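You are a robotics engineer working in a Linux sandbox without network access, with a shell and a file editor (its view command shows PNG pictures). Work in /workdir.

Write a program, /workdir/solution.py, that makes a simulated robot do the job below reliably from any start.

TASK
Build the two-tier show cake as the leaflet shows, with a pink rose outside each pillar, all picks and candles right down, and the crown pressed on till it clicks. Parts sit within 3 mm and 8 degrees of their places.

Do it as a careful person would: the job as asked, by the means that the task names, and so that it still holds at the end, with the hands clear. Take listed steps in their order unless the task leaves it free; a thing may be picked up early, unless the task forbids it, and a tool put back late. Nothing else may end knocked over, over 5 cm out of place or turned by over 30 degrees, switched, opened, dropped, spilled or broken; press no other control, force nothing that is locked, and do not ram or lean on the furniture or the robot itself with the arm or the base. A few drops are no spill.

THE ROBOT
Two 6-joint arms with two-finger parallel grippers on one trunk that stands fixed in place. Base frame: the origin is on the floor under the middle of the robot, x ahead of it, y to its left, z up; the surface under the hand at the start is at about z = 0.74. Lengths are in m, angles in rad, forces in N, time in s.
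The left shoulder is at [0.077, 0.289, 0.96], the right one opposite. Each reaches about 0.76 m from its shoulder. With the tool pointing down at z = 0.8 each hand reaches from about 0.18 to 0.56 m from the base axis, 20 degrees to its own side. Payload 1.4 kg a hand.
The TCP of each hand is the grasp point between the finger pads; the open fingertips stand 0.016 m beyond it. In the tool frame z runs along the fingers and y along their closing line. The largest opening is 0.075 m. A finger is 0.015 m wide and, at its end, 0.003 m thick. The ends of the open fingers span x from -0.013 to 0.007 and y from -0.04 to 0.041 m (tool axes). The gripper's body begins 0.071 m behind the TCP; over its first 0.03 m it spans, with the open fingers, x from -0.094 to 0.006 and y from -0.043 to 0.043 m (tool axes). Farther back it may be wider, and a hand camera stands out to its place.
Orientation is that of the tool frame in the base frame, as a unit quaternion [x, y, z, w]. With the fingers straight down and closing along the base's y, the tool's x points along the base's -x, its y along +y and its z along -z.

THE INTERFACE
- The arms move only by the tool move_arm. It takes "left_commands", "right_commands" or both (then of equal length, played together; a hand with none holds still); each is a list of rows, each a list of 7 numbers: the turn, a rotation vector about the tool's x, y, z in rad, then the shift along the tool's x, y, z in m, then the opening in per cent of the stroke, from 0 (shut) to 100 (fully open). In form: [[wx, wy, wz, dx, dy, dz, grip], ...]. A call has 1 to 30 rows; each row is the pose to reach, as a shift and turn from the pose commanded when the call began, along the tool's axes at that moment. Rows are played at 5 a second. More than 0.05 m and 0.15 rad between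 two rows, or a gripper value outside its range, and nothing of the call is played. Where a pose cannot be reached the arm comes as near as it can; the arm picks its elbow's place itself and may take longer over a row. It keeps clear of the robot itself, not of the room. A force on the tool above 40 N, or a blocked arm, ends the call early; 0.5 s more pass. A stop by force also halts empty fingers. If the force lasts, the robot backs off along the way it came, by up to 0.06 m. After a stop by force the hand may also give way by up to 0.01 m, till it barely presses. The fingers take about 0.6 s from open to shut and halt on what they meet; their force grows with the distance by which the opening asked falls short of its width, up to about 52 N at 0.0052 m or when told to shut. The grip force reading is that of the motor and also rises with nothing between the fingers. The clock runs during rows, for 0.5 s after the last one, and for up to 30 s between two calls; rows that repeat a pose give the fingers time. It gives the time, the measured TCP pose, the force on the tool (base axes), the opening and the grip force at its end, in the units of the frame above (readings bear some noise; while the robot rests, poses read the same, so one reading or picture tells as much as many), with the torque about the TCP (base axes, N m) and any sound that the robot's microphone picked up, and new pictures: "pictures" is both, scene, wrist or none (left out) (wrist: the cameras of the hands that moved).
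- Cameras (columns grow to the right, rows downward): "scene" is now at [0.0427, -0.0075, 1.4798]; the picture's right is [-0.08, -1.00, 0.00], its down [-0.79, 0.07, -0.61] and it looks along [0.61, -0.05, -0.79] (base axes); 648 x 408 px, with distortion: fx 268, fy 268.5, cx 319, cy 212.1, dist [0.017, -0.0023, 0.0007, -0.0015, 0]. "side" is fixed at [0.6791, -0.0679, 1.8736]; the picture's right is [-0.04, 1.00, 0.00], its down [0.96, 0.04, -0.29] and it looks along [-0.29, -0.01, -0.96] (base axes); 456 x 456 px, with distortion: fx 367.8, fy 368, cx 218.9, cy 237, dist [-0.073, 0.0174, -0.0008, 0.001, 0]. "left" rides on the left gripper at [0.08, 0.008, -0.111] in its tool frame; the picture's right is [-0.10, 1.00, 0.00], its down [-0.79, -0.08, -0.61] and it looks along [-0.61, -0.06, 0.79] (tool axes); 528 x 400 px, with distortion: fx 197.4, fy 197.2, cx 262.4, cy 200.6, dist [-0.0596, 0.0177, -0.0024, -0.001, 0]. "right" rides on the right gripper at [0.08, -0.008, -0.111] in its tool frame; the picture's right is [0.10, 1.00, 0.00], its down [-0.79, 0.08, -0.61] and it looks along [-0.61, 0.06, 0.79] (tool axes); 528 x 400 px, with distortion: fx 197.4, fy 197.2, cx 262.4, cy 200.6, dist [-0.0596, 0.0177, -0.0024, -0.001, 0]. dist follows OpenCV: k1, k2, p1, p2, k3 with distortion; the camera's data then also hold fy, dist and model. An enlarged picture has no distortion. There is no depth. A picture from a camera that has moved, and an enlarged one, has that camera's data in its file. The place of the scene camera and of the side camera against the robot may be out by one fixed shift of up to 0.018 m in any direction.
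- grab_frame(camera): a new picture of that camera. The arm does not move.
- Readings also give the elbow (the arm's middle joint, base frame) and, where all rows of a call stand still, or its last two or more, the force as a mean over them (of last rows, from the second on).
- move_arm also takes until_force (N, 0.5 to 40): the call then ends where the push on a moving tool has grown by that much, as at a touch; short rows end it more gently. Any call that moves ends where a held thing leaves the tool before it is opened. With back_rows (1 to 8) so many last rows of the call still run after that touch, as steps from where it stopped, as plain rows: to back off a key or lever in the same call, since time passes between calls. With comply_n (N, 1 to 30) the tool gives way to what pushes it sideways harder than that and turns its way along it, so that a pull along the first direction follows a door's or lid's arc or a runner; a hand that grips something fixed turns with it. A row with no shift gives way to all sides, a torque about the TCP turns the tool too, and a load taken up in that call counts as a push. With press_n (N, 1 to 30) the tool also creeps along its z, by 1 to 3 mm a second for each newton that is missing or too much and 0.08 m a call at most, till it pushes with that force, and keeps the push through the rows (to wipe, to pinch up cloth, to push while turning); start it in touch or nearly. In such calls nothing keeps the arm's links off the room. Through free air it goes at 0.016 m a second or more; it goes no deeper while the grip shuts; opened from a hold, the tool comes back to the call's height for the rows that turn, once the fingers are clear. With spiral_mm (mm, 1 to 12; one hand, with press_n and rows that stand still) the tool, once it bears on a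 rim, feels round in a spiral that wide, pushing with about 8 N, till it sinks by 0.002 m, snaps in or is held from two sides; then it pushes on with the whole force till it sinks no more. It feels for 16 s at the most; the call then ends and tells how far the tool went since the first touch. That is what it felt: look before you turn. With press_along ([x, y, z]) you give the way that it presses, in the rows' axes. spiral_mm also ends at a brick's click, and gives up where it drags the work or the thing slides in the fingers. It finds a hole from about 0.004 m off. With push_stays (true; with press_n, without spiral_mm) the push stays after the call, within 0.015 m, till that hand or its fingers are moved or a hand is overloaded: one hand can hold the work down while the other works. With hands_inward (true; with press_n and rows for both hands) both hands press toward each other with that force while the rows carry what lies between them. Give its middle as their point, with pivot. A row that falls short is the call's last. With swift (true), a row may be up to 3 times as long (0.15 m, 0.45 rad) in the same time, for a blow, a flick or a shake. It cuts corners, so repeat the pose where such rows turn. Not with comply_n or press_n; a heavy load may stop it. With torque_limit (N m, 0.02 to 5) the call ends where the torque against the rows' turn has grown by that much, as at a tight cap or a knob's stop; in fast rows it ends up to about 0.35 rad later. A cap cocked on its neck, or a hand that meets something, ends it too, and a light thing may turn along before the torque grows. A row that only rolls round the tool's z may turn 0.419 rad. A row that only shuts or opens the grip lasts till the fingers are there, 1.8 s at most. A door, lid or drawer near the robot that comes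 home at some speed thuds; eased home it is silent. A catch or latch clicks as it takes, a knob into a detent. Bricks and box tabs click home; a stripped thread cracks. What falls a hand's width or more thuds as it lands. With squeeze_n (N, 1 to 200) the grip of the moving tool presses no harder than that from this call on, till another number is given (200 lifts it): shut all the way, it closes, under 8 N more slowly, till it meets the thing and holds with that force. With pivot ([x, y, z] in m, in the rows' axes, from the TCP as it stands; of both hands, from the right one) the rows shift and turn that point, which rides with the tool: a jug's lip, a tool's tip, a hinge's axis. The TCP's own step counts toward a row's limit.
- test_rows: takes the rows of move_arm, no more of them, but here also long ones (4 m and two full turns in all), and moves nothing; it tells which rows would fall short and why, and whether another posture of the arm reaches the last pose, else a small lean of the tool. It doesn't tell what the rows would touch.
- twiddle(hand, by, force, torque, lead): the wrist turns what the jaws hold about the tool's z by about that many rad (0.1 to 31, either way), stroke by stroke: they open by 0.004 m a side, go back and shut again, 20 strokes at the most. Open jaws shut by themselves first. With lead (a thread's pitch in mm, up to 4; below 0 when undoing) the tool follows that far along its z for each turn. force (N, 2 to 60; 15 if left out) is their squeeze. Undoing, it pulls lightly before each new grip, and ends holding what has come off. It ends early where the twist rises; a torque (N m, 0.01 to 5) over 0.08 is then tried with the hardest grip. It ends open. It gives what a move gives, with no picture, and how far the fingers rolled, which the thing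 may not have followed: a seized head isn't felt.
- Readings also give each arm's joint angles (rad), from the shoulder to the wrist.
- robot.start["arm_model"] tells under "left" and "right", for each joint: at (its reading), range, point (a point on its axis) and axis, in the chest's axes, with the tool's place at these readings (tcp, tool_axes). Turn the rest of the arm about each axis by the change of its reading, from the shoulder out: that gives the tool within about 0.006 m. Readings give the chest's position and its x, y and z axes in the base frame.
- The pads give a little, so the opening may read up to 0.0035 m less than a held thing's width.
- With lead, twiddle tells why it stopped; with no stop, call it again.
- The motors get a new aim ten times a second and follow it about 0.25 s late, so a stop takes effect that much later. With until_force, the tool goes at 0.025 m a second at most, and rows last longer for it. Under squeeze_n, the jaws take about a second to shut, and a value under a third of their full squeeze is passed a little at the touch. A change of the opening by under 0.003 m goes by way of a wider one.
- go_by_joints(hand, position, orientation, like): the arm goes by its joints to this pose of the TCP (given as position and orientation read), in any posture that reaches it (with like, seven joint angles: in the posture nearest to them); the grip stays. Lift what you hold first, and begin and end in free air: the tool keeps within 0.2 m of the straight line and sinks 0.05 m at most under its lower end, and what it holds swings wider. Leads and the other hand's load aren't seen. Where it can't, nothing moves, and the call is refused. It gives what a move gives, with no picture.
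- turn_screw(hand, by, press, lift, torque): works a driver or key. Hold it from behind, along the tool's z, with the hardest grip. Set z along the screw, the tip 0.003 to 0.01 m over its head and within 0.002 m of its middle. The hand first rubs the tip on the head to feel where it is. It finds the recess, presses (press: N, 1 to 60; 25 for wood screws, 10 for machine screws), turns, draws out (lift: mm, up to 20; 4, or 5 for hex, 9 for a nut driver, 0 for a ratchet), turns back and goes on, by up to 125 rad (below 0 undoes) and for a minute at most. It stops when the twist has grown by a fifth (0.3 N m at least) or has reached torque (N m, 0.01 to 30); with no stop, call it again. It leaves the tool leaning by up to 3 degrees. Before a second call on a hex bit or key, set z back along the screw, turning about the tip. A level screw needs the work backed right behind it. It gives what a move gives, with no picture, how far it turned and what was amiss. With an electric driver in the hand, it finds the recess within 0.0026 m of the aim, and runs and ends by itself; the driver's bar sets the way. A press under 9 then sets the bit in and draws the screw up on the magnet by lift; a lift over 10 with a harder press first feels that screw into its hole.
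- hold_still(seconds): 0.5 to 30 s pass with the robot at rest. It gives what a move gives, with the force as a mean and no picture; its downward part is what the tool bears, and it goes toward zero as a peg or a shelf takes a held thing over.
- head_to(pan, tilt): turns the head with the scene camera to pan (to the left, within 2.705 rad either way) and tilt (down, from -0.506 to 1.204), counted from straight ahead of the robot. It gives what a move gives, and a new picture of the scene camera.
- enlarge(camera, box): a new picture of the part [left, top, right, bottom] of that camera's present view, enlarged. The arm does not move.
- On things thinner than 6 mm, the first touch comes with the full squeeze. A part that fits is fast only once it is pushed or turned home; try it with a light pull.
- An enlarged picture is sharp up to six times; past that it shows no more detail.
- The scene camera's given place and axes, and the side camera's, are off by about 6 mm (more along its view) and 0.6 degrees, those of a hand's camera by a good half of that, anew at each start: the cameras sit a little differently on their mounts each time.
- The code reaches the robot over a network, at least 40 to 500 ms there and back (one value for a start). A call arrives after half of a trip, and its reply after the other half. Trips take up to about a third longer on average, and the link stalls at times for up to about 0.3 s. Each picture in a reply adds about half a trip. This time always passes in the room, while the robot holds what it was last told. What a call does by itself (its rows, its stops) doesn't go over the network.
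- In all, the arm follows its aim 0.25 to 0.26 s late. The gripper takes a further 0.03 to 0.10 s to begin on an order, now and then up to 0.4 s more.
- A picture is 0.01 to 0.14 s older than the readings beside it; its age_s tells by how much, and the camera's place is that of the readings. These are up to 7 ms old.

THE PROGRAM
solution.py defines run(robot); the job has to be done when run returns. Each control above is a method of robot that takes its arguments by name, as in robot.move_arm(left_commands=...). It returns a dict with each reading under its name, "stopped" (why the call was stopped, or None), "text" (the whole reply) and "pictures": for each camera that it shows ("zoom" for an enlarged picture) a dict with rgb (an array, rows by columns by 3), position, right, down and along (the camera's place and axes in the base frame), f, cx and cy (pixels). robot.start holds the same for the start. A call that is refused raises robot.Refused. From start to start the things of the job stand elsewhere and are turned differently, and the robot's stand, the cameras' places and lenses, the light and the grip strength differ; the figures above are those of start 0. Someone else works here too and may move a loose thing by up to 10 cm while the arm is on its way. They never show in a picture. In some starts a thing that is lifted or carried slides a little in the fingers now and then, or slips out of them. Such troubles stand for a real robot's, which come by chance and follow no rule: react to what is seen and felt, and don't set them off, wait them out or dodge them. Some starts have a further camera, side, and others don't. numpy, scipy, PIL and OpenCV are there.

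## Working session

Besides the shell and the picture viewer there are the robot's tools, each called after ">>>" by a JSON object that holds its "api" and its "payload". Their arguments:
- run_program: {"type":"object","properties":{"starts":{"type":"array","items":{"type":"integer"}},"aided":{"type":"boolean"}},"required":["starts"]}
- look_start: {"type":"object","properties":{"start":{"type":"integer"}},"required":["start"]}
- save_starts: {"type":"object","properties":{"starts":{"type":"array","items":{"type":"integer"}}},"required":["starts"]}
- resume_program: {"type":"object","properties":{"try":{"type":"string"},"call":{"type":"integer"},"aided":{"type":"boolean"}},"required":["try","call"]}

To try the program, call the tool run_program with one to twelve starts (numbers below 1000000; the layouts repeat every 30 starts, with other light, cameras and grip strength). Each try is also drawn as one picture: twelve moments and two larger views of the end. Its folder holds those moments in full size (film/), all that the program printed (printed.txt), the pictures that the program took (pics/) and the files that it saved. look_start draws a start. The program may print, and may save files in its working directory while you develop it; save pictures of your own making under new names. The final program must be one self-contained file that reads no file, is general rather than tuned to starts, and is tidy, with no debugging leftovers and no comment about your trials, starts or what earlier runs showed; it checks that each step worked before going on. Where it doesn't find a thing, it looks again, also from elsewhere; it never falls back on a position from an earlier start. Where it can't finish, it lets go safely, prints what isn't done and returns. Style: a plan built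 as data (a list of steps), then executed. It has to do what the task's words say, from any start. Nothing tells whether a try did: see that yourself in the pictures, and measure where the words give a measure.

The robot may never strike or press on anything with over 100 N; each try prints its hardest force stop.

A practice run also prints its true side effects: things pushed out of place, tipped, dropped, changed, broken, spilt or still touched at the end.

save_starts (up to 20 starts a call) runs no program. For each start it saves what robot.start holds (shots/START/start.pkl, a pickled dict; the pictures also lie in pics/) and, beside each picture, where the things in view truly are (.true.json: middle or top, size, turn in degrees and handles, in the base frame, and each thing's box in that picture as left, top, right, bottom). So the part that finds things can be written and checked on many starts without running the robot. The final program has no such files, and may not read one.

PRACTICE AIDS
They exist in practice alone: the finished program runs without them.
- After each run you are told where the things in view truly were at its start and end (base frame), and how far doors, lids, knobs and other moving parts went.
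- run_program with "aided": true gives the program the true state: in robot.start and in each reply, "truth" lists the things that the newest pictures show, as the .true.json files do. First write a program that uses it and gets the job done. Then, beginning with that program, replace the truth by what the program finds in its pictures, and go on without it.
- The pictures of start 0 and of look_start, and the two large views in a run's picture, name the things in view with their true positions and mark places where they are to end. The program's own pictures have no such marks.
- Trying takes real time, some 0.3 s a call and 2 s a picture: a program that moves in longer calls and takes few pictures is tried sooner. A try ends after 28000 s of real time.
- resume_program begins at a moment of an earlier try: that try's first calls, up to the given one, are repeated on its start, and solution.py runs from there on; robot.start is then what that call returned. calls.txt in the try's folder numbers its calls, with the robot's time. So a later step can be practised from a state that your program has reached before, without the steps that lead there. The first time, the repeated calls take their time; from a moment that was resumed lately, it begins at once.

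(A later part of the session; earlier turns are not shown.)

>>> {"api": "run_program", "payload": {"starts": [60,61,62,63,64,65,66,67,68,69,70,71]}}

```text
start 60: the program ran to its end; ended at 1087 s after 672 calls; force stops 0; side effects: none; picture: runs/033_start60/film.png
truly, at the start (base frame, m): lower cake tier middle [0.486, -0.009, 0.773], turned -91.0 degrees; pink sugar rose middle [0.358, 0.32, 0.774], turned -82.0 degrees; yellow sugar rose middle [0.367, 0.262, 0.774], turned -82.0 degrees; yellow sugar rose middle [0.375, 0.205, 0.774], turned -82.0 degrees; pink sugar rose middle [0.416, 0.328, 0.774], turned -82.0 degrees; yellow sugar rose middle [0.424, 0.27, 0.774], turned -82.0 degrees; yellow sugar rose middle [0.432, 0.213, 0.774], turned -82.0 degrees; pink sugar rose middle [0.473, 0.336, 0.774], turned -82.0 degrees; yellow sugar rose middle [0.481, 0.279, 0.774], turned -82.0 degrees; yellow sugar rose middle [0.49, 0.221, 0.774], turned -82.0 degrees; cake pillar middle [0.531, 0.344, 0.785], turned -82.0 degrees; cake pillar middle [0.539, 0.287, 0.785], turned -82.0 degrees; cake pillar middle [0.547, 0.229, 0.785], turned -82.0 degrees; upper cake tier middle [0.51, -0.355, 0.804], turned -100.0 degrees; blue cake candle middle [0.364, -0.263, 0.778], turned -100.0 degrees; blue cake candle middle [0.357, -0.307, 0.778], turned -100.0 degrees
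truly, at the end (base frame, m): lower cake tier middle [0.487, -0.009, 0.773], turned -91.0 degrees; pink sugar rose middle [0.446, 0.065, 0.804], turned -117.0 degrees; yellow sugar rose middle [0.408, 0.021, 0.804], turned -114.0 degrees; yellow sugar rose middle [0.407, -0.037, 0.804], turned -110.0 degrees; pink sugar rose middle [0.443, -0.082, 0.804], turned -131.0 degrees; yellow sugar rose middle [0.503, 0.075, 0.804], turned -84.0 degrees; yellow sugar rose middle [0.553, 0.044, 0.804], turned -86.0 degrees; pink sugar rose middle [0.571, -0.011, 0.804], turned -88.0 degrees; yellow sugar rose middle [0.5, -0.093, 0.804], turned -91.0 degrees; yellow sugar rose middle [0.551, -0.064, 0.804], turned -149.0 degrees; cake pillar middle [0.467, 0.028, 0.815], turned -103.0 degrees; cake pillar middle [0.466, -0.045, 0.815], turned -100.0 degrees; cake pillar middle [0.529, -0.01, 0.815], turned -87.0 degrees; upper cake tier middle [0.488, -0.008, 0.9], turned -91.0 degrees; blue cake candle middle [0.454, 0.013, 0.91], turned -67.0 degrees; blue cake candle middle [0.488, -0.048, 0.91], turned -68.0 degrees
The cake is built.
cpu 125 calls 672 t 1087.2

start 61: the program ran to its end; ended at 1045 s after 693 calls; force stops 0; side effects: none; picture: runs/033_start61/film.png
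truly, at the start (base frame, m): lower cake tier middle [0.482, 0.009, 0.773], turned -85.0 degrees; pink sugar rose middle [0.359, 0.334, 0.774], turned -89.0 degrees; yellow sugar rose middle [0.36, 0.276, 0.774], turned -89.0 degrees; yellow sugar rose middle [0.362, 0.218, 0.774], turned -89.0 degrees; pink sugar rose middle [0.417, 0.336, 0.774], turned -89.0 degrees; yellow sugar rose middle [0.418, 0.278, 0.774], turned -89.0 degrees; yellow sugar rose middle [0.42, 0.22, 0.774], turned -89.0 degrees; pink sugar rose middle [0.475, 0.337, 0.774], turned -89.0 degrees; yellow sugar rose middle [0.476, 0.279, 0.774], turned -89.0 degrees; yellow sugar rose middle [0.478, 0.221, 0.774], turned -89.0 degrees; cake pillar middle [0.533, 0.338, 0.785], turned -89.0 degrees; cake pillar middle [0.534, 0.28, 0.785], turned -89.0 degrees; cake pillar middle [0.536, 0.222, 0.785], turned -89.0 degrees; upper cake tier middle [0.506, -0.264, 0.804], turned -65.0 degrees; blue cake candle middle [0.334, -0.271, 0.778], turned -65.0 degrees; blue cake candle middle [0.352, -0.311, 0.778], turned -65.0 degrees
truly, at the end (base frame, m): lower cake tier middle [0.483, 0.009, 0.773], turned -85.0 degrees; pink sugar rose middle [0.434, 0.078, 0.804], turned -126.0 degrees; yellow sugar rose middle [0.401, 0.03, 0.804], turned -122.0 degrees; yellow sugar rose middle [0.49, 0.093, 0.804], turned -100.0 degrees; pink sugar rose middle [0.447, -0.068, 0.804], turned -158.0 degrees; yellow sugar rose middle [0.406, -0.028, 0.804], turned -108.0 degrees; yellow sugar rose middle [0.543, 0.069, 0.804], turned -82.0 degrees; pink sugar rose middle [0.568, 0.017, 0.804], turned -93.0 degrees; yellow sugar rose middle [0.506, -0.073, 0.804], turned -135.0 degrees; yellow sugar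 rose middle [0.553, -0.039, 0.804], turned -153.0 degrees; cake pillar middle [0.466, -0.029, 0.815], turned -104.0 degrees; cake pillar middle [0.459, 0.044, 0.815], turned -100.0 degrees; cake pillar middle [0.525, 0.013, 0.815], turned -92.0 degrees; upper cake tier middle [0.484, 0.01, 0.9], turned -85.0 degrees; blue cake candle middle [0.517, 0.033, 0.91], turned -40.0 degrees; blue cake candle middle [0.451, -0.013, 0.91], turned -26.0 degrees
The cake is built.
cpu 136 calls 693 t 1044.7

start 62: the program ran to its end; ended at 1016 s after 729 calls; force stops 0; side effects: none; picture: runs/033_start62/film.png
truly, at the start (base frame, m): lower cake tier middle [0.497, 0.01, 0.773], turned -96.0 degrees; pink sugar rose middle [0.368, 0.333, 0.774], turned -96.0 degrees; yellow sugar rose middle [0.362, 0.276, 0.774], turned -96.0 degrees; yellow sugar rose middle [0.357, 0.218, 0.774], turned -96.0 degrees; pink sugar rose middle [0.426, 0.328, 0.774], turned -96.0 degrees; yellow sugar rose middle [0.42, 0.27, 0.774], turned -96.0 degrees; yellow sugar rose middle [0.414, 0.212, 0.774], turned -96.0 degrees; pink sugar rose middle [0.483, 0.322, 0.774], turned -96.0 degrees; yellow sugar rose middle [0.478, 0.265, 0.774], turned -96.0 degrees; yellow sugar rose middle [0.472, 0.207, 0.774], turned -96.0 degrees; cake pillar middle [0.541, 0.317, 0.785], turned -96.0 degrees; cake pillar middle [0.535, 0.259, 0.785], turned -96.0 degrees; cake pillar middle [0.53, 0.201, 0.785], turned -96.0 degrees; upper cake tier middle [0.481, -0.342, 0.804], turned -112.0 degrees; blue cake candle middle [0.357, -0.222, 0.778], turned -112.0 degrees; blue cake candle middle [0.341, -0.263, 0.778], turned -112.0 degrees
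truly, at the end (base frame, m): lower cake tier middle [0.497, 0.01, 0.773], turned -96.0 degrees; pink sugar rose middle [0.463, 0.087, 0.804], turned -131.0 degrees; yellow sugar rose middle [0.421, 0.047, 0.804], turned -127.0 degrees; yellow sugar rose middle [0.415, -0.01, 0.804], turned -121.0 degrees; pink sugar rose middle [0.447, -0.058, 0.804], turned 147.0 degrees; yellow sugar rose middle [0.521, 0.091, 0.804], turned -85.0 degrees; yellow sugar rose middle [0.568, 0.057, 0.804], turned -88.0 degrees; pink sugar rose middle [0.582, 0.001, 0.804], turned -98.0 degrees; yellow sugar rose middle [0.503, -0.075, 0.804], turned -91.0 degrees; yellow sugar rose middle [0.556, -0.052, 0.804], turned -158.0 degrees; cake pillar middle [0.539, 0.005, 0.815], turned -159.0 degrees; cake pillar middle [0.481, 0.049, 0.815], turned -92.0 degrees; cake pillar middle [0.473, -0.024, 0.815], turned -103.0 degrees; upper cake tier middle [0.498, 0.011, 0.9], turned -96.0 degrees; blue cake candle middle [0.535, 0.026, 0.91], turned -110.0 degrees; blue cake candle middle [0.494, -0.029, 0.91], turned -86.0 degrees
The cake is built.
cpu 145 calls 729 t 1016.4

start 63: the program ran to its end; ended at 1153 s after 822 calls; force stops 0; side effects: none; picture: runs/033_start63/film.png
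truly, at the start (base frame, m): lower cake tier middle [0.486, -0.01, 0.773], turned -85.0 degrees; pink sugar rose middle [0.356, 0.316, 0.774], turned -81.0 degrees; yellow sugar rose middle [0.366, 0.259, 0.774], turned -81.0 degrees; yellow sugar rose middle [0.375, 0.202, 0.774], turned -81.0 degrees; pink sugar rose middle [0.413, 0.326, 0.774], turned -81.0 degrees; yellow sugar rose middle [0.423, 0.269, 0.774], turned -81.0 degrees; yellow sugar rose middle [0.432, 0.211, 0.774], turned -81.0 degrees; pink sugar rose middle [0.47, 0.335, 0.774], turned -81.0 degrees; yellow sugar rose middle [0.48, 0.278, 0.774], turned -81.0 degrees; yellow sugar rose middle [0.489, 0.221, 0.774], turned -81.0 degrees; cake pillar middle [0.528, 0.345, 0.785], turned -81.0 degrees; cake pillar middle [0.537, 0.288, 0.785], turned -81.0 degrees; cake pillar middle [0.547, 0.23, 0.785], turned -81.0 degrees; upper cake tier middle [0.514, -0.287, 0.804], turned -77.0 degrees; blue cake candle middle [0.344, -0.258, 0.778], turned -77.0 degrees; blue cake candle middle [0.354, -0.301, 0.778], turned -77.0 degrees
truly, at the end (base frame, m): lower cake tier middle [0.486, -0.01, 0.773], turned -85.0 degrees; pink sugar rose middle [0.57, -0.003, 0.804], turned -135.0 degrees; yellow sugar rose middle [0.404, 0.012, 0.804], turned -114.0 degrees; yellow sugar rose middle [0.494, 0.074, 0.804], turned -92.0 degrees; pink sugar rose middle [0.438, 0.059, 0.804], turned -117.0 degrees; yellow sugar rose middle [0.409, -0.046, 0.804], turned -100.0 degrees; yellow sugar rose middle [0.547, 0.049, 0.804], turned -85.0 degrees; pink sugar rose middle [0.45, -0.087, 0.804], turned -142.0 degrees; yellow sugar rose middle [0.508, -0.093, 0.804], turned -138.0 degrees; yellow sugar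 rose middle [0.555, -0.06, 0.804], turned -157.0 degrees; cake pillar middle [0.463, 0.024, 0.815], turned -101.0 degrees; cake pillar middle [0.469, -0.048, 0.815], turned -111.0 degrees; cake pillar middle [0.529, -0.007, 0.815], turned -96.0 degrees; upper cake tier middle [0.487, -0.01, 0.9], turned -86.0 degrees; blue cake candle middle [0.52, 0.012, 0.91], turned -21.0 degrees; blue cake candle middle [0.455, -0.032, 0.91], turned -42.0 degrees
Trouble: the pink rose does not go into its place
   @ 262 Trouble [('set_picks', 1367), ('insert', 1345), ('enter', 1316)]
Trouble: the lower tier is not where it was
   @ 274 Trouble [('set_picks', 1367), ('insert', 1340), ('bring', 1278)]
The cake is built.
cpu 154 calls 822 t 1153.0

start 64: the program ran to its end; ended at 1190 s after 705 calls; force stops 0; side effects: none; picture: runs/033_start64/film.png
truly, at the start (base frame, m): lower cake tier middle [0.48, -0.003, 0.773], turned -97.0 degrees; pink sugar rose middle [0.365, 0.307, 0.774], turned -89.0 degrees; yellow sugar rose middle [0.366, 0.249, 0.774], turned -89.0 degrees; yellow sugar rose middle [0.367, 0.191, 0.774], turned -89.0 degrees; pink sugar rose middle [0.423, 0.307, 0.774], turned -89.0 degrees; yellow sugar rose middle [0.424, 0.249, 0.774], turned -89.0 degrees; yellow sugar rose middle [0.425, 0.191, 0.774], turned -89.0 degrees; pink sugar rose middle [0.481, 0.308, 0.774], turned -89.0 degrees; yellow sugar rose middle [0.482, 0.25, 0.774], turned -89.0 degrees; yellow sugar rose middle [0.483, 0.192, 0.774], turned -89.0 degrees; cake pillar middle [0.539, 0.309, 0.785], turned -89.0 degrees; cake pillar middle [0.54, 0.251, 0.785], turned -89.0 degrees; cake pillar middle [0.541, 0.193, 0.785], turned -89.0 degrees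; upper cake tier middle [0.537, -0.37, 0.804], turned -115.0 degrees; blue cake candle middle [0.419, -0.244, 0.778], turned -115.0 degrees; blue cake candle middle [0.401, -0.284, 0.778], turned -115.0 degrees
truly, at the end (base frame, m): lower cake tier middle [0.48, -0.003, 0.773], turned -97.0 degrees; pink sugar rose middle [0.448, 0.075, 0.804], turned -119.0 degrees; yellow sugar rose middle [0.405, 0.035, 0.804], turned -116.0 degrees; yellow sugar rose middle [0.398, -0.022, 0.804], turned -114.0 degrees; pink sugar rose middle [0.429, -0.07, 0.804], turned -56.0 degrees; yellow sugar rose middle [0.506, 0.078, 0.804], turned -87.0 degrees; yellow sugar rose middle [0.552, 0.043, 0.804], turned -90.0 degrees; pink sugar rose middle [0.565, -0.014, 0.804], turned -101.0 degrees; yellow sugar rose middle [0.485, -0.088, 0.804], turned -95.0 degrees; yellow sugar rose middle [0.538, -0.065, 0.804], turned -162.0 degrees; cake pillar middle [0.464, 0.036, 0.815], turned -105.0 degrees; cake pillar middle [0.455, -0.036, 0.815], turned -109.0 degrees; cake pillar middle [0.522, -0.008, 0.815], turned -91.0 degrees; upper cake tier middle [0.481, -0.002, 0.9], turned -97.0 degrees; blue cake candle middle [0.45, 0.023, 0.91], turned -82.0 degrees; blue cake candle middle [0.477, -0.041, 0.91], turned -85.0 degrees
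The cake is built.
cpu 129 calls 705 t 1190.0

start 65: the program ran to its end; ended at 1158 s after 681 calls; force stops 0; side effects: none; picture: runs/033_start65/film.png
truly, at the start (base frame, m): lower cake tier middle [0.528, -0.015, 0.773], turned -87.0 degrees; pink sugar rose middle [0.37, 0.346, 0.774], turned -93.0 degrees; yellow sugar rose middle [0.368, 0.288, 0.774], turned -93.0 degrees; yellow sugar rose middle [0.365, 0.23, 0.774], turned -93.0 degrees; pink sugar rose middle [0.428, 0.344, 0.774], turned -93.0 degrees; yellow sugar rose middle [0.426, 0.286, 0.774], turned -93.0 degrees; yellow sugar rose middle [0.423, 0.228, 0.774], turned -93.0 degrees; pink sugar rose middle [0.486, 0.341, 0.774], turned -93.0 degrees; yellow sugar rose middle [0.484, 0.283, 0.774], turned -93.0 degrees; yellow sugar rose middle [0.481, 0.225, 0.774], turned -93.0 degrees; cake pillar middle [0.544, 0.339, 0.785], turned -93.0 degrees; cake pillar middle [0.542, 0.281, 0.785], turned -93.0 degrees; cake pillar middle [0.539, 0.223, 0.785], turned -93.0 degrees; upper cake tier middle [0.518, -0.358, 0.804], turned -123.0 degrees; blue cake candle middle [0.421, -0.215, 0.778], turned -123.0 degrees; blue cake candle middle [0.397, -0.252, 0.778], turned -123.0 degrees
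truly, at the end (base frame, m): lower cake tier middle [0.529, -0.015, 0.773], turned -87.0 degrees; pink sugar rose middle [0.483, 0.057, 0.804], turned -134.0 degrees; yellow sugar rose middle [0.448, 0.01, 0.804], turned -128.0 degrees; yellow sugar rose middle [0.597, -0.066, 0.804], turned -110.0 degrees; pink sugar rose middle [0.49, -0.09, 0.804], turned -92.0 degrees; yellow sugar rose middle [0.451, -0.048, 0.804], turned -103.0 degrees; yellow sugar rose middle [0.539, 0.069, 0.804], turned -107.0 degrees; pink sugar rose middle [0.613, -0.01, 0.804], turned -87.0 degrees; yellow sugar rose middle [0.591, 0.043, 0.804], turned -86.0 degrees; yellow sugar rose middle [0.549, -0.098, 0.804], turned -152.0 degrees; cake pillar middle [0.571, -0.012, 0.815], turned -89.0 degrees; cake pillar middle [0.506, 0.021, 0.815], turned -93.0 degrees; cake pillar middle [0.51, -0.052, 0.815], turned -95.0 degrees; upper cake tier middle [0.53, -0.014, 0.9], turned -87.0 degrees; blue cake candle middle [0.564, 0.008, 0.91], turned -114.0 degrees; blue cake candle middle [0.495, 0.004, 0.91], turned -96.0 degrees
The cake is built.
cpu 138 calls 681 t 1158.3

start 66: the program ran to its end; ended at 1039 s after 729 calls; force stops 0; side effects: none; picture: runs/033_start66/film.png
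truly, at the start (base frame, m): lower cake tier middle [0.533, 0.005, 0.773], turned -86.0 degrees; pink sugar rose middle [0.369, 0.315, 0.774], turned -91.0 degrees; yellow sugar rose middle [0.368, 0.257, 0.774], turned -91.0 degrees; yellow sugar rose middle [0.367, 0.199, 0.774], turned -91.0 degrees; pink sugar rose middle [0.427, 0.314, 0.774], turned -91.0 degrees; yellow sugar rose middle [0.426, 0.256, 0.774], turned -91.0 degrees; yellow sugar rose middle [0.425, 0.198, 0.774], turned -91.0 degrees; pink sugar rose middle [0.485, 0.313, 0.774], turned -91.0 degrees; yellow sugar rose middle [0.484, 0.255, 0.774], turned -91.0 degrees; yellow sugar rose middle [0.483, 0.197, 0.774], turned -91.0 degrees; cake pillar middle [0.543, 0.312, 0.785], turned -91.0 degrees; cake pillar middle [0.542, 0.254, 0.785], turned -91.0 degrees; cake pillar middle [0.541, 0.196, 0.785], turned -91.0 degrees; upper cake tier middle [0.492, -0.302, 0.804], turned -76.0 degrees; blue cake candle middle [0.321, -0.276, 0.778], turned -76.0 degrees; blue cake candle middle [0.332, -0.318, 0.778], turned -76.0 degrees
truly, at the end (base frame, m): lower cake tier middle [0.533, 0.005, 0.773], turned -86.0 degrees; pink sugar rose middle [0.486, 0.075, 0.804], turned -121.0 degrees; yellow sugar rose middle [0.601, -0.046, 0.804], turned -105.0 degrees; yellow sugar rose middle [0.553, -0.078, 0.804], turned -100.0 degrees; pink sugar rose middle [0.495, -0.071, 0.804], turned -94.0 degrees; yellow sugar rose middle [0.452, 0.029, 0.804], turned -118.0 degrees; yellow sugar rose middle [0.456, -0.029, 0.804], turned -115.0 degrees; pink sugar rose middle [0.617, 0.01, 0.804], turned -90.0 degrees; yellow sugar rose middle [0.543, 0.089, 0.804], turned -88.0 degrees; yellow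 sugar rose middle [0.595, 0.063, 0.804], turned -91.0 degrees; cake pillar middle [0.51, 0.04, 0.815], turned -103.0 degrees; cake pillar middle [0.515, -0.033, 0.815], turned -102.0 degrees; cake pillar middle [0.575, 0.007, 0.815], turned -89.0 degrees; upper cake tier middle [0.534, 0.005, 0.9], turned -87.0 degrees; blue cake candle middle [0.568, 0.027, 0.91], turned -58.0 degrees; blue cake candle middle [0.501, -0.016, 0.91], turned -39.0 degrees
The cake is built.
cpu 141 calls 729 t 1039.4

start 67: the program ran to its end; ended at 1270 s after 752 calls; force stops 0; side effects: none; picture: runs/033_start67/film.png
truly, at the start (base frame, m): lower cake tier middle [0.542, 0.012, 0.773], turned -90.0 degrees; pink sugar rose middle [0.355, 0.318, 0.774], turned -88.0 degrees; yellow sugar rose middle [0.357, 0.26, 0.774], turned -88.0 degrees; yellow sugar rose middle [0.359, 0.202, 0.774], turned -88.0 degrees; pink sugar rose middle [0.413, 0.32, 0.774], turned -88.0 degrees; yellow sugar rose middle [0.415, 0.262, 0.774], turned -88.0 degrees; yellow sugar rose middle [0.417, 0.204, 0.774], turned -88.0 degrees; pink sugar rose middle [0.471, 0.322, 0.774], turned -88.0 degrees; yellow sugar rose middle [0.473, 0.264, 0.774], turned -88.0 degrees; yellow sugar rose middle [0.475, 0.206, 0.774], turned -88.0 degrees; cake pillar middle [0.529, 0.324, 0.785], turned -88.0 degrees; cake pillar middle [0.531, 0.266, 0.785], turned -88.0 degrees; cake pillar middle [0.533, 0.208, 0.785], turned -88.0 degrees; upper cake tier middle [0.547, -0.35, 0.804], turned -108.0 degrees; blue cake candle middle [0.416, -0.238, 0.778], turned -108.0 degrees; blue cake candle middle [0.403, -0.28, 0.778], turned -108.0 degrees
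truly, at the end (base frame, m): lower cake tier middle [0.542, 0.012, 0.773], turned -90.0 degrees; pink sugar rose middle [0.5, 0.085, 0.804], turned -110.0 degrees; yellow sugar rose middle [0.463, 0.04, 0.804], turned -112.0 degrees; yellow sugar rose middle [0.608, -0.043, 0.804], turned -112.0 degrees; pink sugar rose middle [0.5, -0.062, 0.804], turned -76.0 degrees; yellow sugar rose middle [0.463, -0.018, 0.804], turned -103.0 degrees; yellow sugar rose middle [0.558, -0.072, 0.804], turned -116.0 degrees; pink sugar rose middle [0.627, 0.012, 0.804], turned -88.0 degrees; yellow sugar rose middle [0.558, 0.095, 0.804], turned -85.0 degrees; yellow sugar rose middle [0.608, 0.066, 0.804], turned -99.0 degrees; cake pillar middle [0.522, 0.048, 0.815], turned -103.0 degrees; cake pillar middle [0.522, -0.025, 0.815], turned -100.0 degrees; cake pillar middle [0.585, 0.012, 0.815], turned -97.0 degrees; upper cake tier middle [0.544, 0.012, 0.9], turned -90.0 degrees; blue cake candle middle [0.578, 0.032, 0.91], turned -95.0 degrees; blue cake candle middle [0.544, -0.028, 0.91], turned -82.0 degrees
The cake is built.
cpu 150 calls 752 t 1269.5

start 68: the program ran to its end; ended at 1032 s after 742 calls; force stops 0; side effects: none; picture: runs/033_start68/film.png
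truly, at the start (base frame, m): lower cake tier middle [0.502, -0.019, 0.773], turned -95.0 degrees; pink sugar rose middle [0.368, 0.327, 0.774], turned -94.0 degrees; yellow sugar rose middle [0.364, 0.269, 0.774], turned -94.0 degrees; yellow sugar rose middle [0.36, 0.212, 0.774], turned -94.0 degrees; pink sugar rose middle [0.426, 0.323, 0.774], turned -94.0 degrees; yellow sugar rose middle [0.422, 0.265, 0.774], turned -94.0 degrees; yellow sugar rose middle [0.418, 0.208, 0.774], turned -94.0 degrees; pink sugar rose middle [0.484, 0.319, 0.774], turned -94.0 degrees; yellow sugar rose middle [0.48, 0.262, 0.774], turned -94.0 degrees; yellow sugar rose middle [0.476, 0.204, 0.774], turned -94.0 degrees; cake pillar middle [0.542, 0.316, 0.785], turned -94.0 degrees; cake pillar middle [0.538, 0.258, 0.785], turned -94.0 degrees; cake pillar middle [0.534, 0.2, 0.785], turned -94.0 degrees; upper cake tier middle [0.521, -0.326, 0.804], turned -83.0 degrees; blue cake candle middle [0.355, -0.279, 0.778], turned -83.0 degrees; blue cake candle middle [0.361, -0.323, 0.778], turned -83.0 degrees
truly, at the end (base frame, m): lower cake tier middle [0.502, -0.019, 0.773], turned -95.0 degrees; pink sugar rose middle [0.467, 0.058, 0.804], turned -130.0 degrees; yellow sugar rose middle [0.426, 0.017, 0.804], turned -127.0 degrees; yellow sugar rose middle [0.42, -0.041, 0.804], turned -121.0 degrees; pink sugar rose middle [0.453, -0.088, 0.804], turned -135.0 degrees; yellow sugar rose middle [0.525, 0.063, 0.804], turned -86.0 degrees; yellow sugar rose middle [0.572, 0.029, 0.804], turned -88.0 degrees; pink sugar rose middle [0.587, -0.027, 0.804], turned -99.0 degrees; yellow sugar rose middle [0.509, -0.104, 0.804], turned -101.0 degrees; yellow sugar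 rose middle [0.562, -0.079, 0.804], turned -159.0 degrees; cake pillar middle [0.544, -0.023, 0.815], turned -158.0 degrees; cake pillar middle [0.485, 0.02, 0.815], turned -104.0 degrees; cake pillar middle [0.478, -0.053, 0.815], turned -107.0 degrees; upper cake tier middle [0.503, -0.018, 0.9], turned -95.0 degrees; blue cake candle middle [0.467, -0.034, 0.91], turned -54.0 degrees; blue cake candle middle [0.5, -0.057, 0.91], turned -51.0 degrees
The cake is built.
cpu 141 calls 742 t 1032.2

start 69: the program ran to its end; ended at 1000 s after 688 calls; force stops 0; side effects: none; picture: runs/033_start69/film.png
truly, at the start (base frame, m): lower cake tier middle [0.511, -0.007, 0.773], turned -104.0 degrees; pink sugar rose middle [0.372, 0.333, 0.774], turned -93.0 degrees; yellow sugar rose middle [0.369, 0.275, 0.774], turned -93.0 degrees; yellow sugar rose middle [0.366, 0.217, 0.774], turned -93.0 degrees; pink sugar rose middle [0.43, 0.33, 0.774], turned -93.0 degrees; yellow sugar rose middle [0.427, 0.272, 0.774], turned -93.0 degrees; yellow sugar rose middle [0.423, 0.214, 0.774], turned -93.0 degrees; pink sugar rose middle [0.488, 0.327, 0.774], turned -93.0 degrees; yellow sugar rose middle [0.485, 0.269, 0.774], turned -93.0 degrees; yellow sugar rose middle [0.481, 0.211, 0.774], turned -93.0 degrees; cake pillar middle [0.546, 0.323, 0.785], turned -93.0 degrees; cake pillar middle [0.543, 0.265, 0.785], turned -93.0 degrees; cake pillar middle [0.539, 0.207, 0.785], turned -93.0 degrees; upper cake tier middle [0.508, -0.288, 0.804], turned -76.0 degrees; blue cake candle middle [0.338, -0.263, 0.778], turned -76.0 degrees; blue cake candle middle [0.349, -0.306, 0.778], turned -76.0 degrees
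truly, at the end (base frame, m): lower cake tier middle [0.463, 0.038, 0.773], turned -104.0 degrees; pink sugar rose middle [0.44, 0.119, 0.804], turned -127.0 degrees; yellow sugar rose middle [0.393, 0.085, 0.804], turned -121.0 degrees; yellow sugar rose middle [0.379, 0.029, 0.804], turned -119.0 degrees; pink sugar rose middle [0.404, -0.024, 0.804], turned -132.0 degrees; yellow sugar rose middle [0.498, 0.115, 0.804], turned -92.0 degrees; yellow sugar rose middle [0.457, -0.047, 0.804], turned -101.0 degrees; pink sugar rose middle [0.545, 0.016, 0.804], turned -168.0 degrees; yellow sugar rose middle [0.54, 0.075, 0.804], turned -84.0 degrees; yellow sugar rose middle [0.513, -0.032, 0.804], turned -107.0 degrees; cake pillar middle [0.434, 0.007, 0.815], turned -149.0 degrees; cake pillar middle [0.452, 0.078, 0.815], turned -95.0 degrees; cake pillar middle [0.504, 0.027, 0.815], turned -93.0 degrees; upper cake tier middle [0.464, 0.038, 0.9], turned 16.0 degrees; blue cake candle middle [0.503, 0.05, 0.91], turned -33.0 degrees; blue cake candle middle [0.474, 0.077, 0.91], turned -59.0 degrees
The cake is built.
cpu 130 calls 688 t 999.7

start 70: the program ran to its end; ended at 1208 s after 733 calls; force stops 0; side effects: none; picture: runs/033_start70/film.png
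truly, at the start (base frame, m): lower cake tier middle [0.492, -0.006, 0.773], turned -83.0 degrees; pink sugar rose middle [0.36, 0.324, 0.774], turned -84.0 degrees; yellow sugar rose middle [0.366, 0.266, 0.774], turned -84.0 degrees; yellow sugar rose middle [0.372, 0.208, 0.774], turned -84.0 degrees; pink sugar rose middle [0.417, 0.33, 0.774], turned -84.0 degrees; yellow sugar rose middle [0.423, 0.272, 0.774], turned -84.0 degrees; yellow sugar rose middle [0.429, 0.214, 0.774], turned -84.0 degrees; pink sugar rose middle [0.475, 0.336, 0.774], turned -84.0 degrees; yellow sugar rose middle [0.481, 0.278, 0.774], turned -84.0 degrees; yellow sugar rose middle [0.487, 0.22, 0.774], turned -84.0 degrees; cake pillar middle [0.533, 0.341, 0.785], turned -84.0 degrees; cake pillar middle [0.539, 0.284, 0.785], turned -84.0 degrees; cake pillar middle [0.545, 0.226, 0.785], turned -84.0 degrees; upper cake tier middle [0.505, -0.332, 0.804], turned -85.0 degrees; blue cake candle middle [0.34, -0.282, 0.778], turned -85.0 degrees; blue cake candle middle [0.344, -0.326, 0.778], turned -85.0 degrees
truly, at the end (base frame, m): lower cake tier middle [0.492, -0.006, 0.773], turned -83.0 degrees; pink sugar rose middle [0.441, 0.062, 0.804], turned -122.0 degrees; yellow sugar rose middle [0.564, -0.052, 0.804], turned -102.0 degrees; yellow sugar rose middle [0.518, -0.087, 0.804], turned -99.0 degrees; pink sugar rose middle [0.459, -0.084, 0.804], turned -131.0 degrees; yellow sugar rose middle [0.41, 0.013, 0.804], turned -119.0 degrees; yellow sugar rose middle [0.497, 0.079, 0.804], turned -99.0 degrees; pink sugar rose middle [0.577, 0.005, 0.804], turned -89.0 degrees; yellow sugar rose middle [0.417, -0.045, 0.804], turned -106.0 degrees; yellow sugar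 rose middle [0.55, 0.056, 0.804], turned -79.0 degrees; cake pillar middle [0.467, 0.028, 0.815], turned -104.0 degrees; cake pillar middle [0.477, -0.044, 0.815], turned -102.0 degrees; cake pillar middle [0.534, 0.0, 0.815], turned -90.0 degrees; upper cake tier middle [0.493, -0.005, 0.9], turned -82.0 degrees; blue cake candle middle [0.462, -0.03, 0.91], turned -53.0 degrees; blue cake candle middle [0.457, 0.01, 0.91], turned -41.0 degrees
The cake is built.
cpu 129 calls 733 t 1208.0

start 71: the program ran to its end; ended at 1269 s after 708 calls; force stops 0; side effects: none; picture: runs/033_start71/film.png
truly, at the start (base frame, m): lower cake tier middle [0.474, 0.007, 0.773], turned -83.0 degrees; pink sugar rose middle [0.366, 0.332, 0.774], turned -95.0 degrees; yellow sugar rose middle [0.361, 0.274, 0.774], turned -95.0 degrees; yellow sugar rose middle [0.356, 0.216, 0.774], turned -95.0 degrees; pink sugar rose middle [0.424, 0.327, 0.774], turned -95.0 degrees; yellow sugar rose middle [0.419, 0.269, 0.774], turned -95.0 degrees; yellow sugar rose middle [0.414, 0.211, 0.774], turned -95.0 degrees; pink sugar rose middle [0.481, 0.322, 0.774], turned -95.0 degrees; yellow sugar rose middle [0.476, 0.264, 0.774], turned -95.0 degrees; yellow sugar rose middle [0.471, 0.206, 0.774], turned -95.0 degrees; cake pillar middle [0.539, 0.317, 0.785], turned -95.0 degrees; cake pillar middle [0.534, 0.259, 0.785], turned -95.0 degrees; cake pillar middle [0.529, 0.201, 0.785], turned -95.0 degrees; upper cake tier middle [0.528, -0.295, 0.804], turned -78.0 degrees; blue cake candle middle [0.359, -0.263, 0.778], turned -78.0 degrees; blue cake candle middle [0.368, -0.306, 0.778], turned -78.0 degrees
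truly, at the end (base frame, m): lower cake tier middle [0.474, 0.007, 0.773], turned -83.0 degrees; pink sugar rose middle [0.423, 0.074, 0.804], turned -135.0 degrees; yellow sugar rose middle [0.391, 0.025, 0.804], turned -129.0 degrees; yellow sugar rose middle [0.479, 0.092, 0.804], turned -106.0 degrees; pink sugar rose middle [0.441, -0.071, 0.804], turned 157.0 degrees; yellow sugar rose middle [0.399, -0.032, 0.804], turned -104.0 degrees; yellow sugar rose middle [0.532, 0.069, 0.804], turned -88.0 degrees; pink sugar rose middle [0.559, 0.018, 0.804], turned -148.0 degrees; yellow sugar rose middle [0.5, -0.075, 0.804], turned -140.0 degrees; yellow sugar rose middle [0.546, -0.039, 0.804], turned -147.0 degrees; cake pillar middle [0.516, 0.013, 0.815], turned -148.0 degrees; cake pillar middle [0.449, 0.041, 0.815], turned -104.0 degrees; cake pillar middle [0.459, -0.031, 0.815], turned -102.0 degrees; upper cake tier middle [0.475, 0.008, 0.9], turned -83.0 degrees; blue cake candle middle [0.507, 0.032, 0.91], turned -77.0 degrees; blue cake candle middle [0.443, -0.016, 0.91], turned -40.0 degrees
The cake is built.
cpu 124 calls 708 t 1269.3
```

```bash
cd /workdir; grep -n "Trouble" runs/033_start63/dbg.txt; awk '/^pink rose/{c++} c>=2' runs/033_start63/dbg.txt | head -120 | cut -c1-200
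```

```text
111:Trouble: the pink rose does not go into its place
112:   @ 262 Trouble [('set_picks', 1367), ('insert', 1345), ('enter', 1316)]
119:Trouble: the lower tier is not where it was
120:   @ 274 Trouble [('set_picks', 1367), ('insert', 1340), ('bring', 1278)]
pink rose 6 t 365.6 271
   put 3.0 -51.0 elbow 0.89
   tier [5, 6] 9 [-1.9 -2.1  0.1] 0.4 0.8061
Trouble: the lower tier is not where it was
   @ 274 Trouble [('set_picks', 1367), ('insert', 1340), ('bring', 1278)]
put back [3.8 0.1 3.8]
found lower tier [ 0.4898 -0.0094  0.806 ] -2.0176416398596766 (np.float64(0.0002723292383700707), np.float64(-0.0011542215578472792))
found upper tier [ 0.5195 -0.2895  0.802 ] -0.3052889925476022 (np.float64(0.0), np.float64(0.0))
== set the pink roses 289 403.6
pink rose 6 t 403.6 289
stock by head {'pink rose': 3, 'yellow rose': 6, 'pillar': 0}
stock {'pink rose': 3, 'yellow rose': 6, 'pillar': 0}
   plan left 5.7 [40. 20.]
   above 0.85 [0.3592 0.3198 0.7484] [2.5 1.7 0.4]
   at 0.69 [0.1 0.6 0.8] z 749.2 err [ -1.   -0.4 -19.7]
   at 0.68 [ 0.2 -0.3  0.7] z 749.9 err [-0.2 -1.1  0.9]
   at 0.69 [-0.1 -0.7  0.2] z 750.1 err [ 0.1 -1.2  1. ]
   at 0.67 [0.  0.1 0.3] z 750.4 err [ 0.8 -0.3  1.1]
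   width 0.0283
   put 3.4 0.0 elbow 0.88
   tier [3, 5, 6, 7, 8, 11] 9 [-0.9 -0.5  0. ] 0.86 0.806
   tier [4, 6, 7] 9 [ 0.3  0.1 -0.1] 0.75 0.8059
   room -2.8 drop 10.1
   held 0.61 moved [-0.4  0.  -0.6] [0.3 0.4] * tilt 0.2 err [ 1.3  0.8 -7.5]
   held 0.61 moved [-0.5 -0.1 -0.6] [0.5 0.4] * tilt 0.4 err [-0.7  0.9 -5.5]
   held 0.63 moved [-0.4 -0.1 -0.6] [0.2 0.4] * tilt 0.3 err [-0.9  0.2 -4.7]
   depth 4.5 [0.8 0.4] full 18.4 off [ 1.6 -0.6]
   seated False 0.7 [-0.2 -1.5  0.3] 0.4
   seated True 0.82 [-0.2 -0.7  0. ] 0.4
pink rose 3 t 450.8 323
   plan left 2.5 [ 28. -20.]
   above 0.91 [0.4703 0.338  0.748 ] [-0.8 -0.2  0. ]
   at 0.92 [ 0.  -0.6  0.3] z 748.4 err [  1.1  -0.2 -19.4]
   at 0.94 [-0.1  0.6  0.2] z 748.6 err [ 0.4 -0.5  0.4]
   width 0.0284
   put 2.0 -30.0 elbow 0.7
   tier [4, 7, 8, 9, 10, 11] 8 [-1.3 -1.3  0.4] 0.78 0.8063
   tier [3, 5, 11] 8 [ 0.1 -0.2  0.5] 0.8 0.8068
   room 1.0 drop 6.7
   held 0.78 moved [-0.7 -1.   0.3] [-0.3  0.6] * tilt 0.3 err [  2.4   0.3 -12.5]
   held 0.78 moved [-0.6 -1.   0.3] [-0.3  0.5] * tilt 0.3 err [ -3.7  -2.7 -11.6]
   held 0.67 moved [-0.8 -1.2  0.3] [-0.7  0.7] - tilt 1.2 err [ 0.5  1.4 -2.6]
   held 0.73 moved [-0.9 -1.1  0.3] [-0.5  0.8] * tilt 1.0 err [-0.7  0.6 -4.3]
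   depth 5.7 [-0.1 -0.3] full 25.5 off [-0.8 -0.3]
   seated False 0.75 [ 0.1 -0.  -4. ] 0.2
   seated True 0.94 [-0.1  0.2  0.9] 0.3
pink rose 9 t 487.1 351
   plan left 1.4 [28.  0.]
   above 0.92 [0.4138 0.3293 0.7483] [0.  1.4 0.3]
   at 0.91 [-0.2 -0.3  0.6] z 748.9 err [  1.3  -0.6 -17.9]
   at 0.88 [-0.3 -1.3  0.6] z 749.5 err [-0.9 -1.7 -0.3]
   at 0.89 [-0.3  0.   0.2] z 749.7 err [-0.5 -0.2  0.5]
   width 0.0284
   put 1.4 0.0 elbow 1.48
   tier [7, 8, 9, 10, 11] 7 [ 1.3  2.2 -0.8] 0.67 0.806
   tier [7, 8, 9, 10, 11] 7 [0.8 1.  0.2] 0.67 0.8062
   room 3.0 drop 0.0
   held 0.67 moved [-1.5 -0.3  0.1] [0.3 0.9] * tilt 1.0 err [ 1.7 -0.1 -9.7]
   held 0.7 moved [-1.5 -0.3  0.1] [0.2 0.9] * tilt 1.0 err [ 0.3 -0.2 -5. ]
   depth 10.4 [-2.1  0.2] full 26.7 off [-1.4 -0.4]
   seated False 0.7 [ 0.1 -0.6  1.5] 0.1
   seated True 0.87 [-0.2 -1.   1.4] 0.3
== set the yellow roses 379 522.9
yellow rose 5 t 522.9 379
   plan left 4.8 [40. 60.]
   above 0.9 [0.492  0.2275 0.7482] [2.4 3.7 0.2]
   at 0.85 [0.3 0.4 0.6] z 748.9 err [ -1.1   1.5 -18.5]
   at 0.76 [-0.2 -1.5 -0.1] z 748.8 err [ 0.6 -0.5  0.3]
   width 0.0284
   put 1.4 10.0 elbow 0.69
   tier [5, 7, 8, 11] 6 [ 0.4 -0.7  0.8] 0.88 0.807
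   tier [5, 7] 6 [ 0.2  0.8 -0.4] 0.6 0.8065
   room 3.0 drop 0.0
   held 0.62 moved [-1.6 -1.2  0.1] [-0.3  0.8] * tilt 0.3 err [ -2.    2.8 -16.9]
   held 0.66 moved [-0.1 -1.4  0.1] [-0.3  0.1] * tilt 0.1 err [-2.1 -0.6 -3.2]
   held 0.64 moved [-0.1 -1.5  0.1] [-0.4  0.2] - tilt 0.7 err [ 0.3 -0.6 -2.8]
   depth 5.0 [1.2 0.1] full 27.6 off [ 2.6 -1.6]
   seated False 0.68 [ 0.2 -1.4  0.6] 0.1
   seated True 0.79 [ 0.2 -1.   0.5] 0.3
yellow rose 4 t 562.5 407
   plan left 5.6 [ 40. -20.]
   above 0.93 [0.4815 0.2794 0.7483] [ 1.5 -1.3  0.3]
   at 0.93 [-0.1  0.7  0.2] z 748.5 err [  0.7  -0.7 -18.9]
   at 0.86 [ 0.6 -1.3  0.5] z 749.0 err [ 0.6 -0.9 -0.5]
   at 0.86 [ 0.4 -0.4  0.2] z 749.2 err [2.1 1.  0.5]
   at 0.86 [ 0.2  0.1 -0.1] z 749.1 err [0.6 0.1 0.2]
   width 0.0288
   put 2.9 -40.0 elbow 0.54
   tier [7, 10, 11] 5 [-3.4 -3.  -0.5] 0.75 0.806
   tier [4, 11] 5 [ 0.3 -1.   0.6] 0.75 0.8067
   room 4.5 drop 0.0
   held 0.64 moved [-2.2 -0.2 -0.1] [0.4 1. ] * tilt 0.9 err [ 2.8 -0.3 -8.4]
   held 0.65 moved [-2.1 -0.2 -0. ] [0.4 1. ] * tilt 0.6 err [-0.3 -0.1 -4.9]
   depth 6.3 [ 0.9 -0.4] full 27.7 off [0.3 0.1]
   seated False 0.72 [0.3 0.2 1.3] 0.4
   seated True 0.85 [0.3 0.4 0.8] 0.4
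yellow rose 7 t 603.4 437
   plan left 1.4 [ 28. -10.]
   above 0.9 [0.4341 0.2125 0.7483] [ 1.3 -1.5  0.3]
   at 0.92 [ 0.2 -1.   0.2] z 748.5 err [  0.8  -1.1 -19.1]
   at 0.92 [ 0.4 -0.7  0.5] z 749.0 err [-0.7 -1.2  1.2]
   at 0.92 [0.2 1.6 0.3] z 749.3 err [0.9 0.5 2.6]
   at 0.91 [-0.  -1.4 -0.2] z 749.1 err [1.5 0.6 2.3]
   at 0.92 [0.1 0.7 0.2] z 749.3 err [1.4 0.6 0.8]
   width 0.0287
   put 1.4 0.0 elbow 0.84
   tier [7, 8, 10, 11] 4 [ 1.3  2.8 -1.4] 1.0 0.8052
   tier [7, 8] 4 [ 1.3  1.  -0.3] 1.0 0.8049
   room 5.0 drop 0.0
   held 0.77 moved [-0.4 -0.5 -0.2] [0.1 0.3] * tilt 0.2 err [ 2.3  2.2 -7.9]
   held 0.76 moved [-0.4 -0.5 -0.2] [0.1 0.2] * tilt 0.5 err [ 0.4  0.5 -4.4]
   depth 6.4 [0.6 0.1] full 27.7 off [ 0.5 -0.5]
   seated False 0.77 [ 0.2 -2.1  0.5] 0.1
   seated True 0.94 [ 0.2 -0.7  0.7] 0.2
yellow rose 11 t 642.7 469
   plan left 1.6 [ 28. -20.]
   above 0.89 [0.4238 0.2701 0.7483] [ 0.6 -0.9  0.3]
   at 0.9 [ 0.2 -1.5  0.2] z 748.5 err [ -1.3  -1.6 -20.5]
   at 0.92 [ 0.4 -0.   0.4] z 748.9 err [ 0.2  0.1 -0.3]
   width 0.0288
```

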